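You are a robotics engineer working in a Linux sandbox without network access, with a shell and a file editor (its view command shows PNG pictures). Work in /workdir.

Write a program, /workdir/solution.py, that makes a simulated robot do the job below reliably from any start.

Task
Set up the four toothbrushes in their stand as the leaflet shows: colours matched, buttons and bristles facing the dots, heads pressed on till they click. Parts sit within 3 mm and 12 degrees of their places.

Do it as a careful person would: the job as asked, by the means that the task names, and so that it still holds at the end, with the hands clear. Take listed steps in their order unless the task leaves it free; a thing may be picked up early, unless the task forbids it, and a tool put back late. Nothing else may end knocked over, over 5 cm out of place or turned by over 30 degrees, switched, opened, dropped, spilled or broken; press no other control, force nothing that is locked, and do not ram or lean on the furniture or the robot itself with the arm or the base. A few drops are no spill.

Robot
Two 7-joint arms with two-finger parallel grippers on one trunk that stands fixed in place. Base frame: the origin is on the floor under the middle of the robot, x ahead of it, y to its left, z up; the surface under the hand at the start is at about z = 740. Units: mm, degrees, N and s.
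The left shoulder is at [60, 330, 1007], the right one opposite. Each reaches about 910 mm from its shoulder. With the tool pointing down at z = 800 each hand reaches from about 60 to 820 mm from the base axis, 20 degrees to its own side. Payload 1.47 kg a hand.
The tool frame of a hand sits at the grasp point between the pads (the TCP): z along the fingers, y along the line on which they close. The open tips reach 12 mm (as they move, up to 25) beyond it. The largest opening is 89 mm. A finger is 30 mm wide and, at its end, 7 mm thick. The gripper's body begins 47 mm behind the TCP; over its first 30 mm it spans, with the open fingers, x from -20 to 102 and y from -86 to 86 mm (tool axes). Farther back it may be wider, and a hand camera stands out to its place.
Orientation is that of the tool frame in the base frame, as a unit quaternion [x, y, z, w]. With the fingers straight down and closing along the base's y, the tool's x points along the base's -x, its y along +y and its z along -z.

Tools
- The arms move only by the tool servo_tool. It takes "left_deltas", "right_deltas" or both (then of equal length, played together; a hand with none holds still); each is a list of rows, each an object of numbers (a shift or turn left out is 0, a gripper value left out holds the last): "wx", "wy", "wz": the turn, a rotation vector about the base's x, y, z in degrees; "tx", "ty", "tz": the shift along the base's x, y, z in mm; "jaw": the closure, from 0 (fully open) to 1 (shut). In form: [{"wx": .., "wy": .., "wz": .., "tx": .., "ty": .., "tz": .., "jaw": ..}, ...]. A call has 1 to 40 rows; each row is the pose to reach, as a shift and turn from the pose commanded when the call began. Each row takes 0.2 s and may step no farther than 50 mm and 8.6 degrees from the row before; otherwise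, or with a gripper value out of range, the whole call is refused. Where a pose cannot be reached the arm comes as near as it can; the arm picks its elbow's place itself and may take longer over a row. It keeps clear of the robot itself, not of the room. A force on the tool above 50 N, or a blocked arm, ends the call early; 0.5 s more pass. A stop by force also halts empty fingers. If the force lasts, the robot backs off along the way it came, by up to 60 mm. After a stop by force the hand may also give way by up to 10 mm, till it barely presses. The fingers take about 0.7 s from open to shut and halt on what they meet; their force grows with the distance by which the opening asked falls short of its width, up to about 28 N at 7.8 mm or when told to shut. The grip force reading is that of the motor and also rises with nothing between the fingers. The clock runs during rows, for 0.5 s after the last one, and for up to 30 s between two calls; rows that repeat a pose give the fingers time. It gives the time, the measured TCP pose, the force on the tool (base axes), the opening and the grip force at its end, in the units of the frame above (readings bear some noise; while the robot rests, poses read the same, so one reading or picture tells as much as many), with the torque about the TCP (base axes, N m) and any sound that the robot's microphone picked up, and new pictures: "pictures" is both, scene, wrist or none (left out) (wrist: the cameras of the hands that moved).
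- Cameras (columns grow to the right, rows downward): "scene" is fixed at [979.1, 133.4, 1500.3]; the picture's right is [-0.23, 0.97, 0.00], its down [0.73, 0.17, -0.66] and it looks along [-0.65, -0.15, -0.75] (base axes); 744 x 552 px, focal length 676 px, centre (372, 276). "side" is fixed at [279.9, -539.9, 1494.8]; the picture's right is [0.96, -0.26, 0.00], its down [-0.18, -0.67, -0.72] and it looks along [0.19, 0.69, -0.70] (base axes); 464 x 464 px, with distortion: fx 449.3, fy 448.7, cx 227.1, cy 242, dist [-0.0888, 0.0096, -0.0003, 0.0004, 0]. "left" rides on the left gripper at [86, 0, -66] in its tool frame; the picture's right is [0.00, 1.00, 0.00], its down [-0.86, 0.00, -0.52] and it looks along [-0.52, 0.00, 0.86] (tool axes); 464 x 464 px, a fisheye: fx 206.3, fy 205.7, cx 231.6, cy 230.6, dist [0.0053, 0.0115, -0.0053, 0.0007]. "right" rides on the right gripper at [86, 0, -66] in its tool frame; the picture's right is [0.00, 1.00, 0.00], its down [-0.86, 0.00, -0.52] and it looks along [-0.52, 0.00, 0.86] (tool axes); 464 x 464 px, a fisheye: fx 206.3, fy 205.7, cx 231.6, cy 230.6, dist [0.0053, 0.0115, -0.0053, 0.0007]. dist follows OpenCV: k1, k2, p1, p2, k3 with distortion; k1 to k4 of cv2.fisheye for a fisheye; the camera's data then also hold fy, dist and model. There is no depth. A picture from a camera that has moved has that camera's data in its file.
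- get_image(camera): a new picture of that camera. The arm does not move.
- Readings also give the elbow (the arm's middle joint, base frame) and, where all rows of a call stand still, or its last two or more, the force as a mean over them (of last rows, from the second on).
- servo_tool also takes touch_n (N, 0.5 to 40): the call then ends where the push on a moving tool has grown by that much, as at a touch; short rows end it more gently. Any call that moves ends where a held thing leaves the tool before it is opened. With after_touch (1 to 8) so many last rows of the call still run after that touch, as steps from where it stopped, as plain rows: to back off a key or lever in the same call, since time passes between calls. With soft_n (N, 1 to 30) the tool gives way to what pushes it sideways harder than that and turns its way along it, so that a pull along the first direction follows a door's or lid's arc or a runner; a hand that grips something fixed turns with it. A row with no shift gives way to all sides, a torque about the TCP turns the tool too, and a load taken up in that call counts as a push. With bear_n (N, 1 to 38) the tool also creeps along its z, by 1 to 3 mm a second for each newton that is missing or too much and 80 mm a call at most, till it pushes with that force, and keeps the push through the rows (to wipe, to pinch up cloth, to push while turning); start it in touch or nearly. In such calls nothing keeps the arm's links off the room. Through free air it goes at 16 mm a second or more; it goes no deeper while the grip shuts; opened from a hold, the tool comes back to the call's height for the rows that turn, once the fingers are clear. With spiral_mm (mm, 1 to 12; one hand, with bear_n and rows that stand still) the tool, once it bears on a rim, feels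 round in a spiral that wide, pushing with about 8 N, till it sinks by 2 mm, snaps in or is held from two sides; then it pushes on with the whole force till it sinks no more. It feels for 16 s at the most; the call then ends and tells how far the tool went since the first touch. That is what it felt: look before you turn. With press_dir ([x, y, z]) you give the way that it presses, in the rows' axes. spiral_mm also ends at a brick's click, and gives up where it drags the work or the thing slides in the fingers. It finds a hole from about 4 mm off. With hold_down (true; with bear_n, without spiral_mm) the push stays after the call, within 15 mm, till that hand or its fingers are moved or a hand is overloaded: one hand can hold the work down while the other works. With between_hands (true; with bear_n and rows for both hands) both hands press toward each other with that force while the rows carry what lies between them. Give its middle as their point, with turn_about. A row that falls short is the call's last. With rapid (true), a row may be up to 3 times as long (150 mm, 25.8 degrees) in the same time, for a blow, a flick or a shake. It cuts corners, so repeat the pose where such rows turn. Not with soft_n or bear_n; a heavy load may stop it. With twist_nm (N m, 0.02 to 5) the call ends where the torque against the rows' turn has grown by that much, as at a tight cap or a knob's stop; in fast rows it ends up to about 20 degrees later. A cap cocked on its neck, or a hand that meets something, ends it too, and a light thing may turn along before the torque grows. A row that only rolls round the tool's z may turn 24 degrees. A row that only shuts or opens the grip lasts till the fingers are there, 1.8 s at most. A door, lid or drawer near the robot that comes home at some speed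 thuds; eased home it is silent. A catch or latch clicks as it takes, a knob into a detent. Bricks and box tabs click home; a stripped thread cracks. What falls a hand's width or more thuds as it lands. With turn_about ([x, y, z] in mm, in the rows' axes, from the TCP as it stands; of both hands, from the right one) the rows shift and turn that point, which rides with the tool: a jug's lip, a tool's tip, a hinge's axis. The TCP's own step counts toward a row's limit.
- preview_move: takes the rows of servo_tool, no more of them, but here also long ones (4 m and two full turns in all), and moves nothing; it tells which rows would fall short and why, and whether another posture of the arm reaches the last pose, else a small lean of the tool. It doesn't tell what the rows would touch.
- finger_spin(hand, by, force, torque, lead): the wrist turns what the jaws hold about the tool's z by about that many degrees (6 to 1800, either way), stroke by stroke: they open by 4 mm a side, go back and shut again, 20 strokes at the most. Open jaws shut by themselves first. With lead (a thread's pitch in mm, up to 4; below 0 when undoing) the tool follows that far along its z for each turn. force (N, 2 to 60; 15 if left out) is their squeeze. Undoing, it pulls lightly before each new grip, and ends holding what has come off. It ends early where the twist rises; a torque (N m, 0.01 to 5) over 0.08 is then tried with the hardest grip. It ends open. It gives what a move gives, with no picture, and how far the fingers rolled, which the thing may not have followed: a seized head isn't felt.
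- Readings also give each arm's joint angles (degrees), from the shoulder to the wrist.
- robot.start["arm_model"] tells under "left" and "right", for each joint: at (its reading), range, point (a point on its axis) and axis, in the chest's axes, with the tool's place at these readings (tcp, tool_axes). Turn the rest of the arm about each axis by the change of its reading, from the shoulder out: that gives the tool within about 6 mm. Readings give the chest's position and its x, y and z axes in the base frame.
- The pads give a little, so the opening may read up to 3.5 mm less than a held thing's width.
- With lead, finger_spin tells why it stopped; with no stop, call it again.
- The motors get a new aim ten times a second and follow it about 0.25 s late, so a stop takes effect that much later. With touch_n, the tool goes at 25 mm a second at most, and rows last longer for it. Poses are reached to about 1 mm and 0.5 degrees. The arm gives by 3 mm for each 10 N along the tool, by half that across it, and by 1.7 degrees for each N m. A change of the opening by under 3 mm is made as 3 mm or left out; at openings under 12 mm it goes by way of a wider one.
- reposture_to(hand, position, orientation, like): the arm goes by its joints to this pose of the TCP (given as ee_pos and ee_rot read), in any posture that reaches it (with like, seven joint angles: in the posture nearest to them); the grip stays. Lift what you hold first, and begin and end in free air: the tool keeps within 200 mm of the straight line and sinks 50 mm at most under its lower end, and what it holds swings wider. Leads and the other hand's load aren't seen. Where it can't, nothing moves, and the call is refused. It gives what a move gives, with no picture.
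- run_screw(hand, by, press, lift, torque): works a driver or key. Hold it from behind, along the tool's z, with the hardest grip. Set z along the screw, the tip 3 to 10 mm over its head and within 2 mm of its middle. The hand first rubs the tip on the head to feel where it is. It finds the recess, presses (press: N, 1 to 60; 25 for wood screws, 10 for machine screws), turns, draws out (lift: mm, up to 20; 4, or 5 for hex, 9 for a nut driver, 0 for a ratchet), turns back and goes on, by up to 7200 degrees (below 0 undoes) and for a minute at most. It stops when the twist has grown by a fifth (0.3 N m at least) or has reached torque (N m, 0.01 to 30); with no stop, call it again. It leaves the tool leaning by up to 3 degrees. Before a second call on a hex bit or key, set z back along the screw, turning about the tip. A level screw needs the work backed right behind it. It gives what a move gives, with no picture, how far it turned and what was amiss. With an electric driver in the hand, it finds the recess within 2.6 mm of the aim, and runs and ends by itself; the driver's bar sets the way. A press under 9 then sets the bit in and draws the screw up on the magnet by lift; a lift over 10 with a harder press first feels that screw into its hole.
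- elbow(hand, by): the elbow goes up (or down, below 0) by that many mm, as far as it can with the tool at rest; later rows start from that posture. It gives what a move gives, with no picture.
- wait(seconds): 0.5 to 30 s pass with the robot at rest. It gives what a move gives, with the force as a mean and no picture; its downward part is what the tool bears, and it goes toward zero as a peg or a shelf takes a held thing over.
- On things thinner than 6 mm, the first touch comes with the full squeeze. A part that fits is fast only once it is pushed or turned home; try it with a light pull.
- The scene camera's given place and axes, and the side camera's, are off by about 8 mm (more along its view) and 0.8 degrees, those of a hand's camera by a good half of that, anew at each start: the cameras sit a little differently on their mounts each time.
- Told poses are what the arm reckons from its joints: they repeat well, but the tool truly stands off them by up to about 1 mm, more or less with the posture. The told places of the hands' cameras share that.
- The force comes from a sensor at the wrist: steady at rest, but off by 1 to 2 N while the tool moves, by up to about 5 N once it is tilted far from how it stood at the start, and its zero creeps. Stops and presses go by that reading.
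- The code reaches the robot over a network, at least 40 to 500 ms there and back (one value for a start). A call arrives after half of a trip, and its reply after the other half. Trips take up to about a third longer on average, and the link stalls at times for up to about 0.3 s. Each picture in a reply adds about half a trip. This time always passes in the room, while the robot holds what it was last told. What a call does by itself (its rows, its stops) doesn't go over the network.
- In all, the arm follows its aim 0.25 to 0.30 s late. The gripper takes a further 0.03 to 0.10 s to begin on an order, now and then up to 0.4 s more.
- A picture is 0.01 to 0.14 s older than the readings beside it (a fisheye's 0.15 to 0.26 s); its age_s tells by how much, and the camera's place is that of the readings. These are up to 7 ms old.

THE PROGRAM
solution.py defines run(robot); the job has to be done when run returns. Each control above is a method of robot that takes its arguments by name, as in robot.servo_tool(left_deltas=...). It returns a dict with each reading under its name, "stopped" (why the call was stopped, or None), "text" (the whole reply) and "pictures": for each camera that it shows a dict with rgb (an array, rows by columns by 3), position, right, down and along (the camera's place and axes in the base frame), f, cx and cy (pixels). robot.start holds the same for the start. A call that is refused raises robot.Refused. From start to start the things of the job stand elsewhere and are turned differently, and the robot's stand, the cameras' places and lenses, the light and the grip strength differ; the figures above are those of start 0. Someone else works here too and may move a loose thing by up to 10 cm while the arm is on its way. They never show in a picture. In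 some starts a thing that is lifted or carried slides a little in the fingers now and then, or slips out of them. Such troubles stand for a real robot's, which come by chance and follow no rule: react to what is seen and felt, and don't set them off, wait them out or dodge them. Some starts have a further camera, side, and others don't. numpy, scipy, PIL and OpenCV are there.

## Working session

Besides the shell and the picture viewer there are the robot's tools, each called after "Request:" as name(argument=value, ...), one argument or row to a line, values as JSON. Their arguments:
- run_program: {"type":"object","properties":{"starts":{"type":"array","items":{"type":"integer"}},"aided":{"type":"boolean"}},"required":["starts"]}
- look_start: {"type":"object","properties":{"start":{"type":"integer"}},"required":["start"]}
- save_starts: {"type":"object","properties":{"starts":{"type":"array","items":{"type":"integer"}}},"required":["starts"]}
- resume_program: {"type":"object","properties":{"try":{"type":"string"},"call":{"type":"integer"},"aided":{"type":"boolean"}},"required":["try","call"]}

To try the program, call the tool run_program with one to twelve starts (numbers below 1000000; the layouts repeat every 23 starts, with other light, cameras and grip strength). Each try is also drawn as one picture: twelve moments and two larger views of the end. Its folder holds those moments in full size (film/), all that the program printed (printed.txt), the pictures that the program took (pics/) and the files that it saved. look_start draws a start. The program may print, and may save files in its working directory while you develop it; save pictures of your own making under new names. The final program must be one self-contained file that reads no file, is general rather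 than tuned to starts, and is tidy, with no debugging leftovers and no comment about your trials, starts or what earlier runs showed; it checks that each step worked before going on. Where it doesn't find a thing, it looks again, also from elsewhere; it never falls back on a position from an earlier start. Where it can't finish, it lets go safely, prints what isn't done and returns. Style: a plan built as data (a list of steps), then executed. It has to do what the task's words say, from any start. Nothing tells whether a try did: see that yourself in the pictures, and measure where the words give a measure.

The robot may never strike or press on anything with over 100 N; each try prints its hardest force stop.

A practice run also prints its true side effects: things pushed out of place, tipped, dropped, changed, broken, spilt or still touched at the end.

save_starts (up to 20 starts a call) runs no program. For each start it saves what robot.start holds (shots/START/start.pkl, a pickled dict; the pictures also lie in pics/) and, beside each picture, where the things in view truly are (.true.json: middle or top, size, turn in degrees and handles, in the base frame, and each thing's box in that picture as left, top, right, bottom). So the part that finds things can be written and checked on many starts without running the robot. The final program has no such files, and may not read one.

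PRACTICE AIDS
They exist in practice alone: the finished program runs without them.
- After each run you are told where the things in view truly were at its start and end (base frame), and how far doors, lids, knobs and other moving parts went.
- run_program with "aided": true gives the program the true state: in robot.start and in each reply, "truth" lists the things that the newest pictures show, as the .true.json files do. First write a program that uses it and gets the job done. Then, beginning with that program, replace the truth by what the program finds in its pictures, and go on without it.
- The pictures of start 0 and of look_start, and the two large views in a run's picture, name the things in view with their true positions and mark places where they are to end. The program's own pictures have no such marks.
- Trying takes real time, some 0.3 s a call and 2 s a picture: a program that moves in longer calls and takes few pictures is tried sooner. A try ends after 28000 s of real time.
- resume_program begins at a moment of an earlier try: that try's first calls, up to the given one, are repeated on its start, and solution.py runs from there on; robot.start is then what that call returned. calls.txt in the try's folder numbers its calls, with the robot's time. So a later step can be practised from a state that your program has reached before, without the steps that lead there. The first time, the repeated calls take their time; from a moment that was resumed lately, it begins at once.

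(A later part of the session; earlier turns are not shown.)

```bash
cd /workdir; cat src/a_geom.py src/b_shapes.py
```

```text
"""Set up four toothbrushes in their stand: handles first, then marker rings, then brush heads.

Lengths are in mm, angles in degrees, forces in N. A pose is a 4 x 4 matrix in the base frame.
A part's own frame has its origin in the middle of its foot, z along its axis and x out of its
front (button, bristles). The stand's frame lies in the middle of its top, x toward the dots.
"""
import contextlib
import functools
import itertools
from collections import namedtuple

import cv2
import numpy as np
from scipy.optimize import least_squares
from scipy.spatial.transform import Rotation


class Mishap(Exception):
    """Something has gone otherwise than planned; the step may be tried again."""


class Blocked(Mishap):
    """An arm has not got to where it was sent."""


class OutOfSight(Mishap):
    """No camera gets a view of a place."""


class Slip(Mishap):
    """A part has left the fingers, or they have caught it again somewhere else."""


# ------------------------------------------------------------------------------------ geometry

X, Y, Z = np.eye(3)
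inv, norm = np.linalg.inv, np.linalg.norm


def unit(vectors):
    return vectors / (norm(vectors, axis=-1, keepdims=True) + 1e-9)


def dot(first, second):
    return (first * second).sum(-1)


def pose(position=(0, 0, 0), rotation=np.eye(3)):
    result = np.eye(4)
    result[:3, :3], result[:3, 3] = rotation, position
    return result


def turn(vector):
    """The pose that turns by a rotation vector."""
    return pose(rotation=Rotation.from_rotvec(np.array(vector, float), degrees=True).as_matrix())


def rotvec(rotation):
    return Rotation.from_matrix(rotation[..., :3, :3].copy()).as_rotvec(degrees=True)


def apply(frame, points):
    return np.asarray(points, float) @ frame[:3, :3].T + frame[:3, 3]


def upright(position, yaw):
    return pose(position) @ turn(Z * yaw)


def yaw_of(frame):
    return np.degrees(np.arctan2(frame[1, 0] - frame[0, 1], frame[0, 0] + frame[1, 1]))


def lean_of(frame):
    return np.degrees(np.arccos(np.clip(frame[2, 2], -1, 1)))


def stands(frame):
    return lean_of(frame) < 45


def wrap(angle):
    return (angle + 180) % 360 - 180


def ramp(value, low, high):
    return np.clip((value - low) / (high - low), 0, 1)


def differ(first, second, shift, angle):
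    """Whether two poses lie farther apart than a shift or a turn."""
    return norm(first[:3, 3] - second[:3, 3]) > shift or norm(rotvec(inv(first) @ second)) > angle
# -------------------------------------------------------------------------------- the products

COLOURS = ('blue', 'pink', 'green', 'yellow')
# hue, tolerance of the hue, and the saturations over which a pixel comes to count
HUES = dict(blue=(215, 20, .28, .48), pink=(338, 26, .14, .34), green=(132, 28, .15, .38),
            yellow=(46, 12, .42, .60), teal=(183, 17, .15, .42))
COLOURED, WHITE, GREY, UNSURE = range(4)

STAND_SIZE = (68, 208, 36)
SLOTS = (-78, -26, 26, 78)                  # along the stand's y
DOTS = np.array([(20, y, 0) for y in SLOTS], float)
HOLES = np.array([(-6, y, 0) for y in SLOTS], float)
DOT_RADIUS, HOLE_DEPTH, BOARD_HEIGHT = 6.75, 26, 12
HOLE_PLAY = 13                              # how far a handle can turn either way in its oval hole
SHOULDER, COLLAR_TOP, SHAFT_TOP, RING_HEIGHT, HEAD_HEIGHT = 104, 112, 132, 8, 75

# A convex piece of a shape; one with a facing sits on the side of the body that faces that way.
Piece = namedtuple('Piece', 'label points facing', defaults=[None])


def oval(z, half_y, half_x=None, count=24):
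    angle = np.arange(count) * 2 * np.pi / count
    return np.c_[(half_x or half_y) * np.cos(angle), half_y * np.sin(angle), np.full(count, z)]


def lathe(label, profile, flat=1.0):
    ovals = [oval(z, radius, radius * flat) for z, radius in profile]
    return [Piece(label, np.vstack(pair)) for pair in zip(ovals, ovals[1:])]


def box(xs, ys, zs):
    return np.array(list(itertools.product(xs, ys, zs)), float)


def outline(pieces):
    return np.vstack([piece.points for piece in pieces])


def along_x(xs, y, z, half_y, half_z, count=10):
    """An oval rod that points out of the front."""
    rim = oval(0, half_y, half_z, count)[:, [2, 1, 0]]
    return np.vstack([rim + (x, y, z) for x in xs])


STAND_TOP = ([Piece(GREY, oval(0, 15.5, 12.5) + hole) for hole in HOLES]
             + [Piece(COLOURED, oval(0, DOT_RADIUS) + mark) for mark in DOTS])
STAND_BLOCKS = [box((-34, 34), (y - 26, y + 26), (-36, 0)) for y in SLOTS]
STAND_BALLS = np.array([(x, y, z, 4) for x, y, z in box(np.linspace(-30, 30, 6), np.linspace(-100, 100, 18), (-4, -24))
                        if z == -4 or abs(x) == 30 or abs(y) == 100])
HANDLE_PROFILE = [(0, 12.8), (26, 12.8), (50, 13.7), (72, 13.8), (90, 13.2), (100, 12.5), (104.5, 11)]
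BUTTON = np.array([12.5, 0, 75])
HANDLE_TOP = (lathe(WHITE, [(104.5, 5.8), (COLLAR_TOP, 5.8)]) + lathe(GREY, [(COLLAR_TOP, 2.4), (SHAFT_TOP, 2.4)])
              + [Piece(WHITE, along_x((11, BUTTON[0]), 0, BUTTON[2], 5.4, 7.5, 16), X)])
HANDLE = lathe(COLOURED, HANDLE_PROFILE, .81) + HANDLE_TOP
RING = [Piece(COLOURED, np.vstack([oval(0, 8.7), oval(RING_HEIGHT, 8.7)])),
        Piece(UNSURE, oval(RING_HEIGHT, 5.5), Z), Piece(UNSURE, oval(0, 5.5), -Z)]
SEATED_HANDLE = HANDLE[1:]
RINGED_HANDLE = (SEATED_HANDLE[:-3] + lathe(COLOURED, [(SHOULDER, 8.7), (COLLAR_TOP, 8.7)])
                 + [Piece(WHITE, oval(COLLAR_TOP, 5.8))] + HANDLE_TOP[1:])
TUFTS, TUFT_ROWS = np.array([6.6, 0, 64.3]), 2.7 * np.arange(-3, 4)
HEAD = (lathe(WHITE, [(0, 6.85), (21.6, 6.85), (39, 3.5), (52, 3.5)])
        + [Piece(WHITE, np.vstack([box((-2, 2.3), (-5.3, 5.3), (54, 73)), box((-2, 2.3), (-3.3, 3.3), (52, 75))]))]
        + [Piece(COLOURED if abs(row) < 3 else WHITE, along_x((2.3, 11), column, TUFTS[2] + row, 1, 1, 8), X)
           for row in TUFT_ROWS for column in (-3.1, 0, 3.1)]
        + [Piece(GREY, box((2.3, 10.8), groove, TUFTS[2] + np.clip((row - 1.35, row + 1.35), -9, 9)), X)
           for row in TUFT_ROWS for groove in ((-2.05, -1.05), (1.05, 2.05))])


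def on_axis(heights):
    return np.outer(heights, Z)


def ovals(heights, radius):
    return np.vstack([oval(z, radius, count=8) for z in heights])


def lying_on(keys, slants, rolls=(0,)):
    """The attitudes of a lying part with one of its key points at the origin; unrolled, its front is up."""
    return [turn(Y * (slant - 90)) @ turn(Z * roll) @ pose(-key) for key in keys for slant in slants for roll in rolls]


SPINS = np.arange(0, 360, 15)               # of a grasp about a part's axis; at 0 the camera is in front


class Part:
    """A part, where it is and how far it has got. The subclasses describe the kinds.

    pieces, body, balls      its shape for drawing, the same without its front, and for keeping clear
    middle, front            the height of its middle, and the point that tells its front
    key, spot, depth         a well coloured point, the radius of its spot and how deep the colour is
    inside, outside          points with and without its colour
    lying, radius            how it may lie once it has fallen, and how high its axis is then
    peg, perch               balls for the peg on which it is supplied, and its foot's height on that
    opening, width, release  the gap of the fingers to take it, round it and to leave it
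    edges, edge_rise         heights at which the fingers may end, and the rise for each degree of tilt
    waists, bites            where the fingers may cross it as it lies, and how far beyond its axis they end
    spin_costs               how bad each spin of the grasp is
    rise                     how far over a grasp the hand is clear of it
    play_in_hand             how far it is likely to have shifted and turned in the fingers
    seat                     the height of its foot over the stand's top, once in place
    lead, rim                how far over the seat it hangs free, and where it may catch
    play                     how far off the middle it still goes on
    push, stops              the force to push it on with; how far over the seat it is let go or may stop
    """
    keyed, edge_rise, peg, perch, depth, stages = True, 0, (), 0, 1, (3, 2, 2, 1, 0)
    least_match, push, stops = .42, 7, (0,)

    def __init__(self, colour):
        self.colour, self.feature = colour, bristled if colour == 'teal' else tinted(colour, depth=self.depth)
        self.pose, self.last_seen = None, np.array([550., 0, 0])
        self.slot, self.done = None, set()
        self.sure = False                   # whether its pose is good enough to take it
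        self.sought = False                 # whether it has been searched for since it was last in doubt
        self.strayed = False                # whether it has ever been searched for
        self.failed = []                    # tool poses at which it could not be taken

    @property
    def gap(self):
        """The gap of the fingers to take it; a stray part may lie close to other things."""
        return self.release if self.strayed else self.opening

    def front_in(self, frame, views):
        """Whether the front of the part at a pose would be in sight in any of the views."""
        return self.keyed and any(unit(apply(inv(frame), view.camera[:3, 3]) - self.front)[0] > .3
                                  and view.sample(view.free(), apply(frame, [self.front])) > .9 for view in views)

    def shows(self, found, views):
        """Whether a fit from close by has found the part."""
        return found.match > self.least_match

    def freedom(self, frame, shift, views):
        """How far a pose may be off if its place is good to a shift, and the pivot that this is about.

        It takes several views to tell the height and the slant of a part that lies on something.
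        """
        spin, askew = 6 * self.front_in(frame, views), self.strayed and len(views) > 2
        if stands(frame):
            lean = 8 if askew else .5 * (self.slot is not None)
            return np.array((shift, shift, 4 if askew else .7, lean, lean, spin)), pose(Z * self.middle * askew)
        upward = np.degrees(np.arctan2(frame[2, 1], frame[2, 0]))
        return (np.array((4 if askew else .7, shift, 1.5 * shift, 2 * shift, 8 if askew else 2, spin)),
                upright(Z * self.middle, upward))

    def end_for_end(self, frame):
        return frame @ pose(Z * 2 * self.middle) @ turn(X * 180)

    def lowest(self, frame):
        return apply(frame, outline(self.pieces))[:, 2].min()

    def doubt(self):
        """It has to be looked for; till then the hands keep clear of where it was."""
        if self.pose is not None:
            self.last_seen = apply(self.pose, Z * self.middle)
        self.sure, self.sought, self.slot, self.done = False, False, None, set()

    def lose(self):
        self.doubt()
        self.pose = None

    def __str__(self):
        return f'{self.colour} {type(self).__name__.lower()}'


class Handle(Part):
    pieces, body, middle, key, spot = HANDLE, lathe(COLOURED, HANDLE_PROFILE, .95) + HANDLE_TOP[:2], 52, 50 * Z, 12
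    balls = np.array([(0, 0, z, 14) for z in range(12, 100, 10)] + [(0, 0, 106, 8), (0, 0, 119, 4), (0, 0, 128, 4)])
    inside, outside = on_axis(range(8, 100, 12)), [ovals((20, 50, 80), 26), on_axis((-12, 122))]
    lying, radius = lying_on(on_axis(range(10, 100, 8)), (0, -14, 14, -28, 28)), 11
    opening, width, release, edges, edge_rise, rise = 50, 27, 39, (87,), .1, 62
    waists, bites = range(4, 101, 12), (8.5, 4)
    spin_costs = np.where(SPINS % 90, np.inf, .3 * (SPINS > 0))
    play_in_hand = (1, 0, 1, 0, 0, 0)
    seat, lead, rim, play = -HOLE_DEPTH, HOLE_DEPTH, HOLE_DEPTH, 1.5
    front = BUTTON


class Ring(Part):
    pieces, body, middle, key, spot, depth = RING, RING, 4, 5 * Z, 13, .8
    balls = np.array([(0, 0, 4, 9.5)])
    inside, outside = ovals((3, 7), 7.3), [ovals((4,), 17), on_axis((25, 35, 45))]
    lying, radius = lying_on([4 * Z], (0, 50)), 8.7
    peg, perch = [(0, 0, 4, 7.5), (0, 0, 9, 5)], 8
    opening, width, release, edges, edge_rise, rise, keyed = 35, 17.3, 27, (1, 3, 4.5), 1 / 16, 58, False
    waists, bites = (-5, 4, 13), (6.5, 3.5)
    play_in_hand = (1, .4, .4, 0, 0, 0)
    seat, lead, rim, play = SHOULDER - HOLE_DEPTH, SHAFT_TOP - SHOULDER, RING_HEIGHT, 1.1


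class Head(Part):
    pieces, body, middle, key, spot, depth = HEAD, HEAD[:3], 30, TUFTS, 6, .45
    balls = np.array([(0, 0, z, 7) for z in (6, 15, 24)] + [(0, 0, z, 5) for z in (33, 41, 49)]
                     + [(4, 0, z, 9) for z in (59, 68)])
    inside, outside = box((4, 9), (-2.5, 2.5), (62, 66)), [ovals((64,), 22)]
    lying, radius = lying_on([TUFTS], (0, -10, 10, -25), (0, -50, 50, -100, 100)), 6.85
    peg = [(0, 0, 4, 3), (0, 0, 10, 3)]
    opening, width, release, edges, rise = 35, 13.7, 30, (9, 13, 16), 80
    waists, bites = (-4, 6, 16, 26), (5, 3.2)
    spin_costs = np.interp(abs(wrap(SPINS)), (15, 30, 45, 135, 150, 180), (0, .5, 8, 8, 1.5, 1))  # bristles off the pads
    play_in_hand = (1, .4, .4, .7, 1, 1.5)
    seat, lead, rim, play = COLLAR_TOP - HOLE_DEPTH, SHAFT_TOP - COLLAR_TOP, SHAFT_TOP - COLLAR_TOP, .7
    twists = 0                              # how often it has been turned on its shaft
    least_match, stages, push, stops, front = .3, (0, 0, 0, 0), 16, (8, 13.5), TUFTS

    def shows(self, found, views):
        return found.sharp > .4 and (found.match > .2 or not self.front_in(found.pose, views))
```

```bash
cd /workdir; cat src/f_plan.py src/g_arm.py
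```

```text
# ---------------------------------------------------------------------------- reach and free room

UPPER_ARM, FOREARM, FOREARM_BEND, WRIST_BACK, WRIST_ASIDE = 297.7, 351.2, 12.75, 247, 76
BOARD = 752                                 # the rough height of the work board
TIP = 25                                    # how far nearly shut fingers reach beyond the TCP


def posture(tools, shoulder):
    """The arm's stretch and its wrist's bend, twist and roll at tool poses, with the elbow up."""
    x, y, z, tcp = np.moveaxis(tools[..., :3, :], -1, 0)
    flange = forearm = tcp - WRIST_BACK * z - shoulder
    for _ in range(4):
        aside = unit(dot(forearm, z)[..., None] * z - forearm)
        wrist = flange + WRIST_ASIDE * aside
        stretch, along, left = norm(wrist, axis=-1), unit(wrist), unit(np.cross(Z, wrist))
        cosine = (FOREARM ** 2 + stretch ** 2 - UPPER_ARM ** 2) / (2 * FOREARM * stretch)
        drop = (np.arccos(np.clip(cosine, -1, 1)) + np.radians(FOREARM_BEND))[..., None]
        forearm = along * np.cos(drop) - np.cross(along, left) * np.sin(drop)
    bend, twist = np.degrees(np.arccos(np.clip([dot(forearm, z), dot(unit(np.cross(forearm, z)), left)], -1, 1)))
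    roll = np.degrees(np.arctan2(dot(aside, y) * np.sign(shoulder[1]), dot(aside, x))) % 360
    return stretch, bend, twist, roll


def strain(tools, arm, rolling=True):
    """How near tool poses come to the arm's limits: 0 at ease, 1 at a limit."""
    stretch, bend, twist, roll = posture(tools, arm.shoulder)
    return np.max([0 * roll, (stretch - 570) / 60, (340 - stretch) / 60, (50 - bend) / 25, (bend - 125) / 25,
                   (twist - 50) / 40, rolling * (abs(roll - 165) - 125) / 30], 0)


def placed(frame, balls):
    """Balls (x, y, z, radius) carried along by a frame."""
    return np.c_[apply(frame, balls[:, :3]), balls[:, 3]]


class Room:
    """What the gripper has to keep clear of: balls, a floor, and a slope that rises beyond far."""

    def __init__(self, balls, floor, far):
        self.balls, self.floor, self.far = balls, floor, far

    def hides(self, eye, point):
        """Whether anything stands between a camera and a point on the face of a part."""
        line = np.linspace(eye, point + 25 * unit(eye - point), 20)
        return (norm(line[:, None] - self.balls[:, :3], axis=-1) < self.balls[:, 3] + 5).any()

    def clearance(self, tools, gap, load=()):
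        """The least distance of the gripper and its load (balls) from things, up to 30, and from the floor."""
        boxes, tcps = gripper_boxes(gap), tools[:, None, :3, 3]
        own = np.vstack([(*corner, 0) for low, high in boxes for corner in box(*zip(low, high))] + [*load])
        local = (self.balls[:, :3] - tcps) @ tools[:, :3, :3]
        near = ((local > own[:, :3].min(0) - 55) & (local < own[:, :3].max(0) + 55)).all(-1)
        close = local[near]
        apart = np.full(near.shape, np.inf)
        apart[near] = np.min([norm(close - close.clip(low, high), axis=-1) for low, high in boxes]
                             + [norm(close - ball[:3], axis=-1) - ball[3] for ball in load], 0)
        points = own[:, :3] @ tools[:, :3, :3].transpose(0, 2, 1) + tcps
        slope = .8 * (self.far - points[..., 0]) + .6 * (points[..., 2] - BOARD) - own[:, 3]
        things = np.hstack([apart - self.balls[:, 3], slope]).min(1, initial=30)
        return things, (points[..., 2] - self.floor - own[:, 3]).min(1)


# ------------------------------------------------------------------------------ choosing grasps

TILTS, PINCH_TILTS = range(-56, 57, 8), range(56, 125, 17)
# tool: its pose in the part's frame; goal: where the part goes; final: whether that is its seat
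Grasp = namedtuple('Grasp', 'cost arm spin hold tool goal final')
NO_GRASP = Grasp(np.inf, *[None] * 6)


@functools.cache
def holds(kind):
    """The ways to hold a part, as tool poses before any spin about its axis, and their costs.

    The pads stay parallel to the axis, and the tool may tilt about the line on which they close.
    The fingers' end crosses the axis at an edge height, so far off the middle of their width;
    or, to pinch a lying part, the fingers come from the side at one of its waists.
    """
    def hold(height, tilt, offset, bite):
        return pose(Z * height) @ turn(Y * tilt) @ turn(X * 180) @ pose((offset, 0, bite - TIP))

    tools, costs = [], []
    for tilt, (rank, edge), offset in itertools.product(TILTS, enumerate(kind.edges), (0, -6, 6, -10, 10)):
        tools.append(hold(edge + kind.edge_rise * abs(tilt), tilt, offset, 0))
        costs.append(abs(tilt) / 12 + (tilt / 24) ** 4 + abs(offset / 6) ** 5 + .6 * rank)
    for tilt, side, waist, (rank, bite) in itertools.product(PINCH_TILTS, (1, -1), kind.waists, enumerate(kind.bites)):
        cosine, sine = np.cos(np.radians(tilt)), np.sin(np.radians(tilt))
        tools.append(hold(waist, tilt * side, 0, (bite - 15 * abs(cosine)) / sine))
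        costs.append(38 + abs(waist - kind.middle) / 12 + 4 * rank)
    return np.array(tools), np.array(costs)


def stances(part, frame, arm, room, gap):
    """The cost of each spin and hold for a hand that comes straight down on a part's pose."""
    shapes, costs = holds(type(part))
    tools = frame @ np.array([turn(Z * spin) for spin in SPINS])[:, None] @ shapes
    cost, askew = np.full(tools.shape[:2], np.inf), abs(tools[..., 2, 1])
    possible = (askew < .28) & (tools[..., 2, 2] < -.5)
    effort = np.maximum(strain(tools[possible], arm), strain(pose(Z * part.rise) @ tools[possible], arm))
    possible[possible], effort = effort < 1, effort[effort < 1]
    if possible.any():
        things, floor = room.clearance(tools[possible], gap)
        cost[possible] = np.where((things > 1) & (floor > .5), 16 * ramp(things, 13, 0) ** 3 + ramp(floor, 3, 0), np.inf)
        cost[possible] += 4 * effort ** 2
    for failed in part.failed:
        cost += 50 * (norm((tools - failed) * (60, 60, 60, 1), axis=(-2, -1)) < 24)
    return cost + 20 * askew + costs


def best_grasp(part, goal, taking, giving, final=True):
    """The cheapest grasp, from each arm's stances at the part and at its goal.

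    A part with a front has to arrive at its seat turned as given; otherwise any spin will do.
    """
    apart = abs(wrap(SPINS[:, None] - SPINS))
    pairing = apart / 180
    if part.keyed:
        pairing = np.where(apart == 0, part.spin_costs, np.inf) if final else pairing + np.fmin(part.spin_costs, 8)[:, None]
    grasps = []
    for arm in taking:
        cost = taking[arm][:, None] + giving[arm] + pairing[..., None]
        take, give, hold = np.unravel_index(cost.argmin(), cost.shape)
        grasps.append(Grasp(cost.min(), arm, take, hold, turn(Z * SPINS[take]) @ holds(type(part))[0][hold],
                            goal @ turn(Z * (SPINS[give] - SPINS[take])), final))
    return min(grasps, key=lambda grasp: grasp.cost)


def relay_grasp(part, taking, room, rests, beds):
    """The grasp by which a part is stood on one of the rests; failing that, laid on one of the beds,
    from where it can be stood up."""
    def onto(frame):
        giving = {arm: stances(part, frame, arm, room, part.release) for arm in taking}
        grasp = best_grasp(part, frame, taking, giving, final=False)
        erecting = holds(type(part))[0][:, 2, 2] < -.5
        onward = 40 if stands(frame) else 120 + min(cost[:, erecting].min() for cost in giving.values())
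        return grasp._replace(cost=grasp.cost + onward)

    best = min([NO_GRASP, *map(onto, rests)], key=lambda grasp: grasp.cost)
    return min([best, *map(onto, beds if best.cost > 240 else [])], key=lambda grasp: grasp.cost)


# -------------------------------------------------------------------------------- choosing ways

DOWN = turn(Y * 180)
MARGIN = 20                                 # kept free on the way across


def as_stance(tool):
    """A tool pose as position, swing away from straight down (two numbers) and heading."""
    axis = np.cross(-Z, tool[:3, 2])
    swing = unit(axis) * np.degrees(np.arccos(np.clip(-tool[2, 2], -1, 1)))
    return np.r_[tool[:3, 3], swing[:2], yaw_of(turn(-swing) @ tool @ DOWN)]


def as_tools(stances):
    tools = np.tile(np.eye(4), (len(stances), 1, 1))
    swing = Rotation.from_rotvec(np.c_[stances[:, 3:5], 0 * stances[:, 5]], degrees=True)
    heading = Rotation.from_rotvec(np.outer(stances[:, 5], Z), degrees=True)
    tools[:, :3, :3], tools[:, :3, 3] = (swing * heading).as_matrix() @ DOWN[:3, :3], stances[:, :3]
    return tools


def through(corners, stride):
    """Tool poses along straight legs between stances, a stride or 8 degrees apart at most."""
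    legs = []
    for first, last in zip(corners, corners[1:]):
        change = last - first
        count = np.ceil(max(norm(change[:3]) / stride, (norm(change[3:5]) + abs(change[5])) / 8, 1e-3))
        legs.append(np.linspace(first, last, int(count) + 1)[1:])
    return as_tools(np.vstack(legs))


def choose_way(arm, goal, room, gap, load):
    """Corners of the lowest clear way to a tool pose (up, across, down), after how far it lacks room.

    High up the arm reaches less far, so the tool may have to swing outward on the way.
    """
    first, last = as_stance(arm.aim), as_stance(goal)

    def raised(stance, height, ease):
        outward = unit(np.cross(stance[:3] - arm.shoulder, Z))
        return np.r_[stance[:2], max(height, stance[2]), stance[3:5] + ease * outward[:2], stance[5]]

    def spare(tools):
        things, floor = room.clearance(tools, gap, load)
        return np.minimum(things, floor - 10).min()

    def fault(corners):
        legs = [through(leg, 20) for leg in zip(corners, corners[1:])]
        effort = strain(np.vstack(legs), arm, rolling=False).max()
        if effort > allowed:
            return 1000 + effort
        return max(0, *(margin - spare(leg) for margin, leg in zip(margins, legs)))

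    allowed = max(1.15, strain(np.array([arm.aim, goal]), arm, rolling=False).max() + .05)
    margins = min(MARGIN, spare(arm.aim[None]) - 1), MARGIN, min(MARGIN, spare(goal[None]) - 1)
    unwinding = arm.sign * (posture(goal, arm.shoulder)[3] - arm.roll)
    last[5] = first[5] + unwinding + wrap(last[5] - first[5] - unwinding)
    best = np.inf, None
    for rise, ease in sorted(itertools.product(range(0, 260, 20), (0, 12, 24, 36)), key=lambda way: way[0] + 3 * way[1]):
        height = min(first[2], last[2]) + rise
        corners = [first, raised(first, height, ease), raised(last, height, ease), last]
        best = min(best, (fault(corners), corners), key=lambda item: item[0])
        if best[0] == 0:
            break
    return best
# ---------------------------------------------------------------------------------------- an arm

ARM_STIFFNESS = 1.3                         # N for each mm by which the aim lies beyond the tool
TOOL_GIVE = .03                             # mm for each N that the readings don't show
LOOKING_GAP = 50                            # the fingers' gap for a close look between them


class Arm:
    """Moves one arm and keeps track of its readings and of what it holds."""

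    def __init__(self, robot, side):
        self.robot, self.side, self.eye = robot, side, Eye(robot.start, side)
        self.shoulder = np.add(robot.start['chest position'], robot.start['arm_model'][side]['point'][1])
        self.sign = np.sign(self.shoulder[1])
        self.home = upright((400, 430 * self.sign, 1060), 70 * self.sign) @ DOWN
        self.load = self.grip = None        # the part in the hand, and its pose in the tool frame
        self.held_gap = 0                   # the gap at which it was taken
        self.clicked = False
        self.read(robot.start)
        self.aim = self.tool

    def read(self, reading):
        self.reading, self.tool = reading, tool_pose(reading, self.side)
        self.gap, self.force = reading[self.side + '_finger_gap'], np.array(reading[self.side + '_wrist_force'])
        self.joints, self.elbow = reading[self.side + '_joint angles'], np.array(reading[self.side + '_elbow'])
        self.roll = self.joints[6] + 180
        self.clicked |= any(sound in str(reading.get('heard')) for sound in ('snap', 'click'))

    @property
    def held(self):
        """The pose of the part in the hand."""
        return self.tool @ self.grip

    @property
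    def slack(self):
        return self.reading[self.side + '_gripper_force'] < 3 or 'left the tool' in self.reading['text']

    @property
    def twisted(self):
        """Whether the shoulder has wound itself toward the ends of its joints."""
        return max(abs(self.joints[0]), abs(self.joints[2])) > 120

    def rows(self, tools, gap=None):
        jaw = {} if gap is None else dict(jaw=float(np.clip(1 - gap / FULL_GAP, 0, 1)))
        changes = [np.r_[tool[:3, 3] - self.aim[:3, 3], rotvec(tool @ inv(self.aim))] for tool in tools]
        return [dict(zip(('tx', 'ty', 'tz', 'wx', 'wy', 'wz'), change.tolist()), **jaw) for change in changes]

    def follow(self, tools, gap=None, rest=0, look=False, touch=None):
        """Pass through tool poses and rest for some rows. Tells whether a touch ended the move."""
        tools = [*tools] + [tools[-1]] * rest
        while tools:
            count = 40 if sum(norm(rotvec(b @ inv(a))) for a, b in zip([self.aim] + tools, tools)) < 170 else 20
            batch, tools = tools[:count], tools[count:]
            options = {self.side + '_deltas': self.rows(batch, gap)}
            if touch:
                options['touch_n'] = touch
            if look and not tools:
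                options['pictures'] = 'wrist'
            self.read(self.robot.servo_tool(**options))
            stopped = self.reading['stopped']
            short = differ(self.tool, batch[-1], 3 + norm(self.force), 3 + norm(self.force) / 5)
            self.aim = self.tool if stopped or short else batch[-1]
            if self.load and (self.slack or abs(self.gap - self.held_gap) > 2.2):
                raise Slip(f'the {self.load} has slipped in the fingers')
            if stopped and touch:
                return True
            if stopped or differ(self.aim, batch[-1], 8, 5):
                raise Blocked(f'the {self.side} arm did not get through')
        return False

    def tighten(self):
        """Shut the fingers anew after a slip. Tells whether they still have the part."""
        load, self.load = self.load, None
        for _ in range(4):
            self.follow([self.aim], gap=0, rest=3)
            if not self.slack:
                break
        if self.gap > 2.5:
            self.load, self.held_gap = load, self.gap
        return self.load is not None

    def move(self, goal, stride=30, **options):
        """Go straight to a nearby pose."""
        first, last = as_stance(self.aim), as_stance(goal)
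        last[5] = first[5] + wrap(last[5] - first[5])
        return self.follow(through([first, last], stride), **options)

    def shift(self, change, **options):
        return self.move(pose(change) @ self.aim, **options)

    def raise_elbow(self):
        """Keep the elbow up, where the planning takes it to be."""
        left = unit(np.cross(Z, apply(self.tool, -WRIST_BACK * Z) - self.shoulder))
        for _ in range(4):
            height = self.elbow[2]
            if abs((self.elbow - self.shoulder) @ left) > 75:
                self.read(self.robot.elbow(hand=self.side, by=100))
                self.aim = self.tool
            if self.elbow[2] < height + 1:
                break

    def untwist(self):
        """Take the posture that has the same elbow and the shoulder turned the other way."""
        swing, lift, twist, *rest = self.joints
        self.read(self.robot.reposture_to(hand=self.side, position=self.reading[self.side + '_ee_pos'],
                                          orientation=self.reading[self.side + '_ee_rot'],
                                          like=[wrap(swing + 180), -lift, wrap(twist + 180), *rest]))
        self.aim = self.tool

    def travel(self, goal, room, gap=None, look=False):
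        """Go to a pose by a clear way."""
        self.raise_elbow()
        load = placed(self.grip, self.load.balls) if self.load else ()
        corners = choose_way(self, goal, room, max(self.gap, gap or 0), load)[1]
        legs = [through(leg, 42) for leg in zip(corners, corners[1:]) if norm(leg[1] - leg[0]) > .01]
        self.follow([tool for leg in legs for tool in (*leg, leg[-1])] + [goal], gap, rest=2 * look, look=look)
        return self.view() if look else None

    def view(self):
        view = View(self.reading, self.eye)
        if self.load:
            view.held = [apply(view.tool @ self.grip, outline(self.load.pieces))]
        return view

    def home_in(self, goal, heights):
        """Come down in stages over a pose of the tool, making up for the arm's lag.

        The last stage is the only one that should end at a touch. Tells whether one did.
        """
        lag = (self.aim - self.tool)[:3, 3] * (1, 1, 0)
        for height in heights:
            if self.move(pose(lag + Z * height) @ goal, stride=3, touch=3):
                return True
            lag = lag + (goal - self.tool)[:3, 3] * (.8, .8, 0)
        return False

    def press(self, limit, depth):
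        """Push straight down till something clicks, that force is met or that depth; then ease off."""
        start, idle, drift = self.tool, self.force[2], np.zeros(3)
        with contextlib.suppress(Blocked):
            for _ in range(20):
                missing = limit + idle - self.force[2]
                if self.clicked or missing < 0 or start[2, 3] - self.tool[2, 3] > depth:
                    break
                error = (start - self.tool)[:3, 3] * (1, 1, 0)
                drift = .7 * drift + .4 * error
                self.shift(error * .8 + drift - Z * np.clip(missing / ARM_STIFFNESS + .5, 1, 4), stride=2)
        with contextlib.suppress(Blocked):
            self.move(pose(self.tool[:3, 3] + Z * max(0, self.force[2] - idle) * TOOL_GIVE, self.aim[:3, :3]), stride=12)

    def vantage(self, point, roll, offset, room):
        """A reachable, clear pose that has a point at about that offset in the tool frame."""
        outward = unit((point - self.shoulder) * (1, 1, 0))
        facing = upright(point, np.degrees(np.arctan2(outward[1], outward[0])) + roll * self.sign) @ DOWN
        tool = facing @ pose(np.multiply(offset, (-1, -self.sign, -1)))
        shifts = sorted(itertools.product(range(-200, 400, 20), range(0, 160, 20)), key=lambda s: abs(s[0]) + s[1])
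        tools = np.array([pose(Z * up - outward * back) @ tool for back, up in shifts])
        good = (strain(tools, self) < .9) & (room.clearance(tools, FULL_GAP)[0] > 25)
        return tools[good.argmax()]

    def aimed_at(self, point, offsets, side, tilts):
        """Poses that have a point at one of the offsets in the tool frame, and their costs.

        They are cheap if they are upright, easily reached and have the camera on a given side;
        the longer that vector, the more it counts.
        """
        outward = unit(np.cross(point - self.shoulder, Z))
        tools = np.array([pose(point) @ turn(outward * tilt) @ turn(Z * spin) @ DOWN for tilt in tilts for spin in SPINS])
        tools = (tools[:, None] @ np.array([pose(-np.array(offset)) for offset in offsets])).reshape(-1, 4, 4)
        sights = (tools @ self.eye.mount)[:, :3, 3] - point
        effort, roll = strain(tools, self), posture(tools, self.shoulder)[3]
        cost = 2 * effort ** 2 + abs(roll - self.roll) / 360 - unit(sights) @ side
        return tools, np.where(effort < 1, cost + (1 + tools[:, 2, 2]) * 10, np.inf)

    def viewpoint(self, point, lookout, room):
        """A reachable, clear pose with the camera about that far from a point and seeing it, and its cost."""
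        offsets = box(range(-120, 91, 30), [0], (10, 35, 60, 95, 130, 170))
        offsets = offsets[offsets @ (1, 0, .5) > -50]
        tools, cost = self.aimed_at(point, offsets, 22 * unit(lookout), range(0, 37, 12))
        cost += 2 * abs(norm((tools @ self.eye.mount)[:, :3, 3] - point, axis=1) / norm(lookout) - 1)
        for chunk in np.array_split(np.argsort(cost), 60):
            things, floor = room.clearance(tools[chunk], max(self.gap, LOOKING_GAP))
            for index in chunk[(things > 25) & (floor > 60)]:
                if not room.hides((tools[index] @ self.eye.mount)[:3, 3], point):
                    return tools[index], cost[index]
        return None, np.inf
```

```bash
cd /workdir; cat src/h_scene.py src/d_search.py
```

```text
# ----------------------------------------------------------------------------- what stands where

ZONE = ((280, 900), (-460, 460))            # the part of the table that is searched, in x and y


class Scene:
    """The stand and the parts, as last seen. A part in a hand, or a lost one, has no pose."""

    def __init__(self, stand, colours):
        self.stand, self.colours = stand, colours
        self.board = stand[2, 3] - STAND_SIZE[2]
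        self.parts = [kind(colour) for kind in (Handle, Ring) for colour in colours] + [Head('teal') for _ in colours]
        self.supplied = np.zeros((0, 3))    # where the parts stood at first
        self.pegs = np.zeros((0, 4))        # balls for the pegs that the rings and heads stood on
        self.far = 0                        # beyond this, the leaflet may stand

    def known(self, *but):
        return [part for part in self.parts if part.pose is not None and part not in but]

    def in_slot(self, slot, kind=Part):
        return [part for part in self.parts if part.slot == slot and isinstance(part, kind)]

    def peg_under(self, part):
        """Which of the pegs' balls a part stands on."""
        if part.pose is None or not stands(part.pose):
            return np.zeros(len(self.pegs), bool)
        return norm(self.pegs[:, :2] - part.pose[:2, 3], axis=1) < 8

    def room(self, *but):
        pegs = self.pegs[~np.any([self.peg_under(part) for part in but], 0)] if but else self.pegs
        things = {part: placed(part.pose, part.balls) for part in self.known()} | {self: placed(self.stand, STAND_BALLS)}
        far = max(self.far, *(balls[:, 0].max() + 20 for balls in things.values()))
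        return Room(np.vstack([balls for thing, balls in things.items() if thing not in but] + [pegs]), self.board, far)

    def room_round(self, part):
        """The room for a hand that takes a part, which may lie on the table beside the board."""
        room, lowest = self.room(part), part.lowest(part.pose)
        if apply(part.pose, Z * part.middle)[2] - lowest < part.width / 2 + 2:
            room.floor = min(room.floor, lowest)
        return room

    def seat(self, part, slot):
        """The pose in which a part belongs: in a hole, or on the handle that stands there."""
        seat = self.stand @ pose(HOLES[slot] + Z * part.seat)
        if not isinstance(part, Handle):
            seat[:3, 3] = apply(self.in_slot(slot, Handle)[0].pose, Z * (part.seat - Handle.seat))
        return seat

    def free_places(self, part, attitudes, count):
        """Poses of a part on the board, amid the other things: the freest, and unlike each other."""
        balls = np.vstack([self.room(part).balls, self.pegs])
        border = cv2.convexHull(self.supplied[:, :2].astype(np.float32))
        grid = level_grid(ZONE, self.board, 6)
        free = np.zeros(grid.shape[:2])
        for index, point in zip(np.ndindex(free.shape), grid.reshape(-1, 3)):
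            if (inside := cv2.pointPolygonTest(border, tuple(point[:2]), True) + 25) > 0:
                free[index] = min(5 * inside, (norm(point[:2] - balls[:, :2], axis=1) - balls[:, 3]).min())
        frames = np.array([pose(point) @ attitude for point in grid[::2, ::2][free[::2, ::2] > 20] for attitude in attitudes])
        axes = frames[:, None, :2, 3] + part.balls[:, 2:3] * frames[:, None, :2, 2]
        column, row = np.moveaxis(np.round((axes - grid[0, 0, :2]) / 6).astype(int), -1, 0)
        spare = (free[row.clip(0, len(free) - 1), column.clip(0, free.shape[1] - 1)] - part.balls[:, 3]).min(1)
        kept = []
        for index in np.argsort(-spare)[:(spare > 8).sum()]:
            if len(kept) < count and all(norm(axes[index] - axes[other], axis=-1).max() > 45 for other in kept):
                kept.append(index)
        return frames[kept]

    def rests(self, part):
        """Where a part can be stood, turned as the stand is."""
        return self.free_places(part, [upright(0 * Z, yaw_of(self.stand))], 12)

    def beds(self, part):
        """Where a part can be laid."""
        lying = pose(Z * part.radius) @ lying_on([Z * part.middle], [0])[0]
        return self.free_places(part, [turn(Z * yaw) @ lying for yaw in range(0, 360, 20)], 60)

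    def hiding(self, point, *but, stand=True):
        """For each view, the bodies that may hide a point; with no point, all of them."""
        bodies = [apply(part.pose, outline(part.pieces)) for part in self.known(*but)]
        if stand and (point is None or (2 * abs(apply(inv(self.stand), point)) > STAND_SIZE)[:2].any()):
            bodies += [apply(self.stand, block) for block in STAND_BLOCKS]

        def nearer(view):
            eye = view.camera[:2, 3]
            reach = np.inf if point is None else norm(point[:2] - eye)
            return [body for body in bodies if norm(body.mean(0)[:2] - eye) < reach] + view.held
        return nearer

    def find_supplied(self, views):
        for part in self.parts:
            self.find(part, views, ZONE, [(self.board + part.perch + part.key[2], [pose(-part.key)])], 4)
        self.supplied = np.array([self.stand[:3, 3]] + [part.pose[:3, 3] for part in self.known()])
        self.pegs = np.reshape([np.add(ball, (*part.pose[:2, 3], self.board, 0))
                                for part in self.known() for ball in part.peg], (-1, 4))
        self.far = self.room().far + 15

    def levels(self, part):
        """The heights on which a part may stand: table, board, peg and the top of the stand."""
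        return sorted({self.board - BOARD_HEIGHT, self.board, self.board + part.perch, self.stand[2, 3]})

    def find_stray(self, part, views, zone):
        """Search the views for a part that may stand, lie or lean anywhere in a zone."""
        places = [(level + part.key[2], [pose(-part.key)]) for level in self.levels(part)]
        places += [(self.board + part.radius + rise, part.lying) for rise in (-BOARD_HEIGHT, -6, 0, 6, 14, 24, 36, 48)]
        if not self.find(part, views, zone, places, 6):
            return False
        if isinstance(part, Ring) and part.pose[:3, 2] @ (Z - .3 * X) < 0:
            part.pose = part.end_for_end(part.pose)
        foot = apply(part.pose, Z * part.middle) - Z * part.middle
        level = min(self.levels(part), key=lambda level: abs(level - foot[2]))
        if lean_of(part.pose) < 8 and abs(level - foot[2]) < 3:
            part.pose = upright((*foot[:2], level), yaw_of(part.pose))
        return True

    def find(self, part, views, zone, places, tries):
        """Search the views for a part. places lists heights, each with the attitudes about it."""
        fits = []
        hiding = self.hiding(None, part, stand=isinstance(part, Ring) and not part.strayed)
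        for guess in candidates(part, views, zone, places, hiding)[:tries]:
            found = identify(part, guess, views, self.hiding(apply(guess, part.key), part))
            taken = any(norm(apply(found.pose, part.key) - apply(other.pose, other.key)) < 12 for other in self.known(part))
            if found.match > part.least_match and found.sharp > .45 and not taken:
                fits.append(found)
                if len(places) == 1:
                    break
        if fits:
            part.pose, part.sure = max(fits, key=lambda found: found.match + found.sharp).pose, True
        return bool(fits)

    def round_about(self, part):
        """For each view, the bodies that may hide a part."""
        if part.slot is not None:
            return self.hiding(part.pose[:3, 3], *self.in_slot(part.slot), stand=False)
        return self.hiding(apply(part.pose, part.key), part)

    def measure(self, part, views, rough=False):
        """Refine a part's pose from close by. Tells whether it shows there."""
        hiding = self.round_about(part)
        guess = fit_body(part, part.pose, views, 4, hiding) if rough else part.pose
        found = fit_part(part, guess, views, 2, hiding)
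        there = part.shows(found, views) and norm((found.pose - part.pose)[:3, 3]) < 10
        if there:
            part.pose = found.pose
        return there

    def measure_front(self, part, view):
        """Refine a part's pose, finding anew how it is turned if need be. Tells whether its front shows."""
        def front_shows():
            button, below = Evidence([view], part.feature).at(apply(part.pose, [BUTTON, BUTTON - 14 * Z]))
            return part.front_in(part.pose, [view]) and (isinstance(part, Head) or below - button > .4)

        there = self.measure(part, [view], rough=part.slot is None)
        if there and front_shows():
            return True
        if not there and part.slot is None:
            part.lose()
            raise Mishap(f'the {part} is not where it was')
        part.pose = best_spin(part, part.pose, [view], self.round_about(part))
        if part.front_in(part.pose, [view]) and self.measure(part, [view]) and front_shows():
            return True
        away = (part.pose - view.camera)[:2, 3]
        part.pose = upright(part.pose[:3, 3], np.degrees(np.arctan2(away[1], away[0])) + 50)
        return False

    def measure_stand(self, views, guess=None):
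        """Refine the stand's pose from close by; what is in it moves along. Tells whether it is there."""
        guess = self.stand if guess is None else guess
        found = fit(STAND_TOP, printed(*COLOURS), guess, views, (2, 2, .7, 0, 0, 1),
                    self.hiding(None, stand=False), (2, 1, .5, 0, 0, 0))
        there = found.match > .55 and not differ(found.pose, guess, 8, 4)
        if there:
            for part in self.known():
                if part.slot is not None:
                    part.pose = found.pose @ inv(self.stand) @ part.pose
            self.stand = found.pose
        return there

    def find_stand(self, views):
        """Search the views for the stand, where it was and round about."""
        if self.measure_stand(views):
            return True
        zone = self.stand[:2, 3:] + (-220, 220)
        found = search_stand(views, zone, self.stand[2, 3], lambda view: view.held, self.colours)
        return bool(found) and norm((found[0] - self.stand)[:3, 3]) < 130 and self.measure_stand(views, found[0])

    def measure_handle(self, slot, views):
        """Refine the place of a handle in the stand. Tells whether it is there."""
        handle = self.in_slot(slot, Handle)[0]
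        pieces = RINGED_HANDLE if self.in_slot(slot, Ring) else SEATED_HANDLE
        hiding = self.hiding(handle.pose[:3, 3], *self.in_slot(slot), stand=False)
        found = fit(pieces, handle.feature, handle.pose, views, (2, 2, .7, 0, 0, 0), hiding, (1.5, 1, .5, 0, 0, 0))
        there = handle.shows(found, views) and not differ(found.pose, self.seat(handle, slot), 7, 25)
        if there:
            handle.pose = found.pose
        return there

    def ring_shows(self, ring, view):
        """Whether a view from the side shows a ring's colour in place of the white of the collar."""
        if not self.measure_handle(ring.slot, [view]):
            return False
        collar = self.seat(ring, ring.slot)[:3, 3] + 3.5 * Z
        toward = unit((view.camera[:3, 3] - collar) * (1, 1, 0))
        return Evidence([view], ring.feature).at(np.array([collar + 5.8 * toward]))[0] > .7
# ------------------------------------------------------------------- searching the work surface

class Evidence:
    """How strongly a set of views, taken together, shows a feature at points in the room."""

    def __init__(self, views, feature, hiding=lambda view: ()):
        self.layers = []
        for view in views:
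            free = view.free(hiding(view))
            self.layers.append((view, np.dstack([feature(view.rgb) * free, free]).astype(np.float32)))

    def at(self, points):
        total = sum(view.sample(layer, points) for view, layer in self.layers)
        return total[..., 0] / np.maximum(total[..., 1], min(2, len(self.layers)))

    def on(self, frames, probes):
        """The feature at the probe points of each of many frames."""
        return self.at(np.einsum('nij,pj->npi', frames[:, :3, :3], probes) + frames[:, None, :3, 3])


def level_grid(zone, height, step):
    xs, ys = np.meshgrid(np.arange(*zone[0], step), np.arange(*zone[1], step))
    return np.dstack([xs, ys, np.full(xs.shape, height)])


def spots(evidence, zone, height, radius, count):
    """The places on a level where the feature makes a spot of about that radius."""
    grid = level_grid(zone, height, 2)
    value = evidence.at(grid)
    value = blur(value, radius / 4) - blur(value, radius)
    peaks = (value >= cv2.dilate(value, np.ones((7, 7), np.uint8))) & (value > .02)
    return grid[peaks][np.argsort(-value[peaks])[:count]]


def spread_round(points, attitudes, step):
    """Frames at each point, in each attitude, turned about the vertical in steps."""
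    turned = np.array([turn(Z * yaw) @ attitude for yaw in range(0, 360, step) for attitude in attitudes])
    frames = np.tile(turned, (len(points), 1, 1))
    frames[:, :3, 3] += np.repeat(points, len(turned), 0)
    return frames


def search_stand(views, zone, height, hiding=lambda view: (), colours=None):
    """The stand's rough pose and the colours of its dots, or None unless enough dots show.

    All four are needed to read the colours, three if those are known.
    """
    tints = [Evidence(views, printed(colour), hiding) for colour in COLOURS]
    seeds = np.vstack([spots(tint, zone, height, 7, 10) for tint in tints[:3]])
    if not len(seeds):
        return None
    frames = spread_round(seeds, [pose(-mark) for mark in DOTS], 2)
    around = (DOTS[:, None] + [(0, 14, 0), (0, -14, 0), (-11, 0, 0)]).reshape(-1, 3)
    votes = np.array([tint.on(frames, DOTS) - tint.on(frames, around).reshape(-1, 4, 3).mean(-1) for tint in tints])
    orders = np.array([[*map(COLOURS.index, colours)]] if colours else [*itertools.permutations(range(4))])
    votes = votes.transpose(1, 0, 2)[:, orders, range(4)]
    light = Evidence(views, lambda rgb: rgb.min(-1))
    between = light.on(frames, (HOLES[1:] + HOLES[:-1]) / 2).mean(1) + 1
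    holes = ramp(light.on(frames, HOLES) / between[:, None], .95, .75).mean(1)
    score = votes.mean(-1) + .5 * holes[:, None]
    best, order = np.unravel_index(score.argmax(), score.shape)
    if (votes[best, order] > .2).sum() < (3 if colours else 4) or score.max() < (.55 if colours else .7):
        return None
    return frames[best], [COLOURS[index] for index in orders[order]]


def candidates(part, views, zone, places, hiding):
    """Likely poses of a part, best first. places lists heights, each with the attitudes about it."""
    tint = Evidence(views, part.feature, hiding)
    white = Evidence(views, pale, hiding) if isinstance(part, Head) else None
    found = []
    for height, attitudes in places:
        for seed in spots(tint, zone, height, part.spot, 12 if len(attitudes) == 1 else 5):
            frames = spread_round(seed[None], attitudes, 6)
            score = tint.on(frames, part.inside).mean(1) - np.max([tint.on(frames, p).mean(1) for p in part.outside], 0)
            if white:
                body = white.on(frames, on_axis(range(4, 75, 6))).mean(1) - white.on(frames, ovals((10, 40), 16)).mean(1)
                score = np.sqrt(max(score.max(), 0)) * (.5 + body)
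            found.append((score.max(), frames[score.argmax()]))
    kept = []
    for score, frame in sorted(found, key=lambda item: -item[0]):
        if score > .1 and all(norm((apply(frame, part.key) - apply(other, part.key)) * (1, 1, 3)) > 15
                              or abs(frame[:3, 2] @ other[:3, 2]) < .85 for other in kept):
            kept.append(frame)
    return kept


def best_views(frame, part, views, hiding, count=3):
    """The views that show the most of a part at a pose, and the largest."""
    points, coloured = apply(frame, part.balls[:, :3]), apply(frame, part.inside)

    def worth(view):
        shown = view.sample(view.free(hiding(view)), points).mean()
        colour = view.sample(part.feature(view.rgb).astype(np.float32), coloured).mean()
        return shown * (.3 + colour) / norm(view.camera[:3, 3] - points.mean(0))
    return sorted(views, key=worth)[-count:]


def identify(part, guess, views, hiding):
    """A part's fit from a rough place and any spin."""
    views = best_views(guess, part, views, hiding, 10)
    if isinstance(part, Head) and stands(guess):
        frame = round_tufts(part, guess, views[-4:], hiding)
    else:
        frame = fit_body(part, guess, views[-3:], 3, hiding)
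        frame = best_spin(part, frame, views, hiding) if part.keyed else frame
    views = views[-3:] + [view for view in views[:-3] if part.front_in(frame, [view])][-2:]
    return fit_part(part, frame, views, 1.5, hiding)
```

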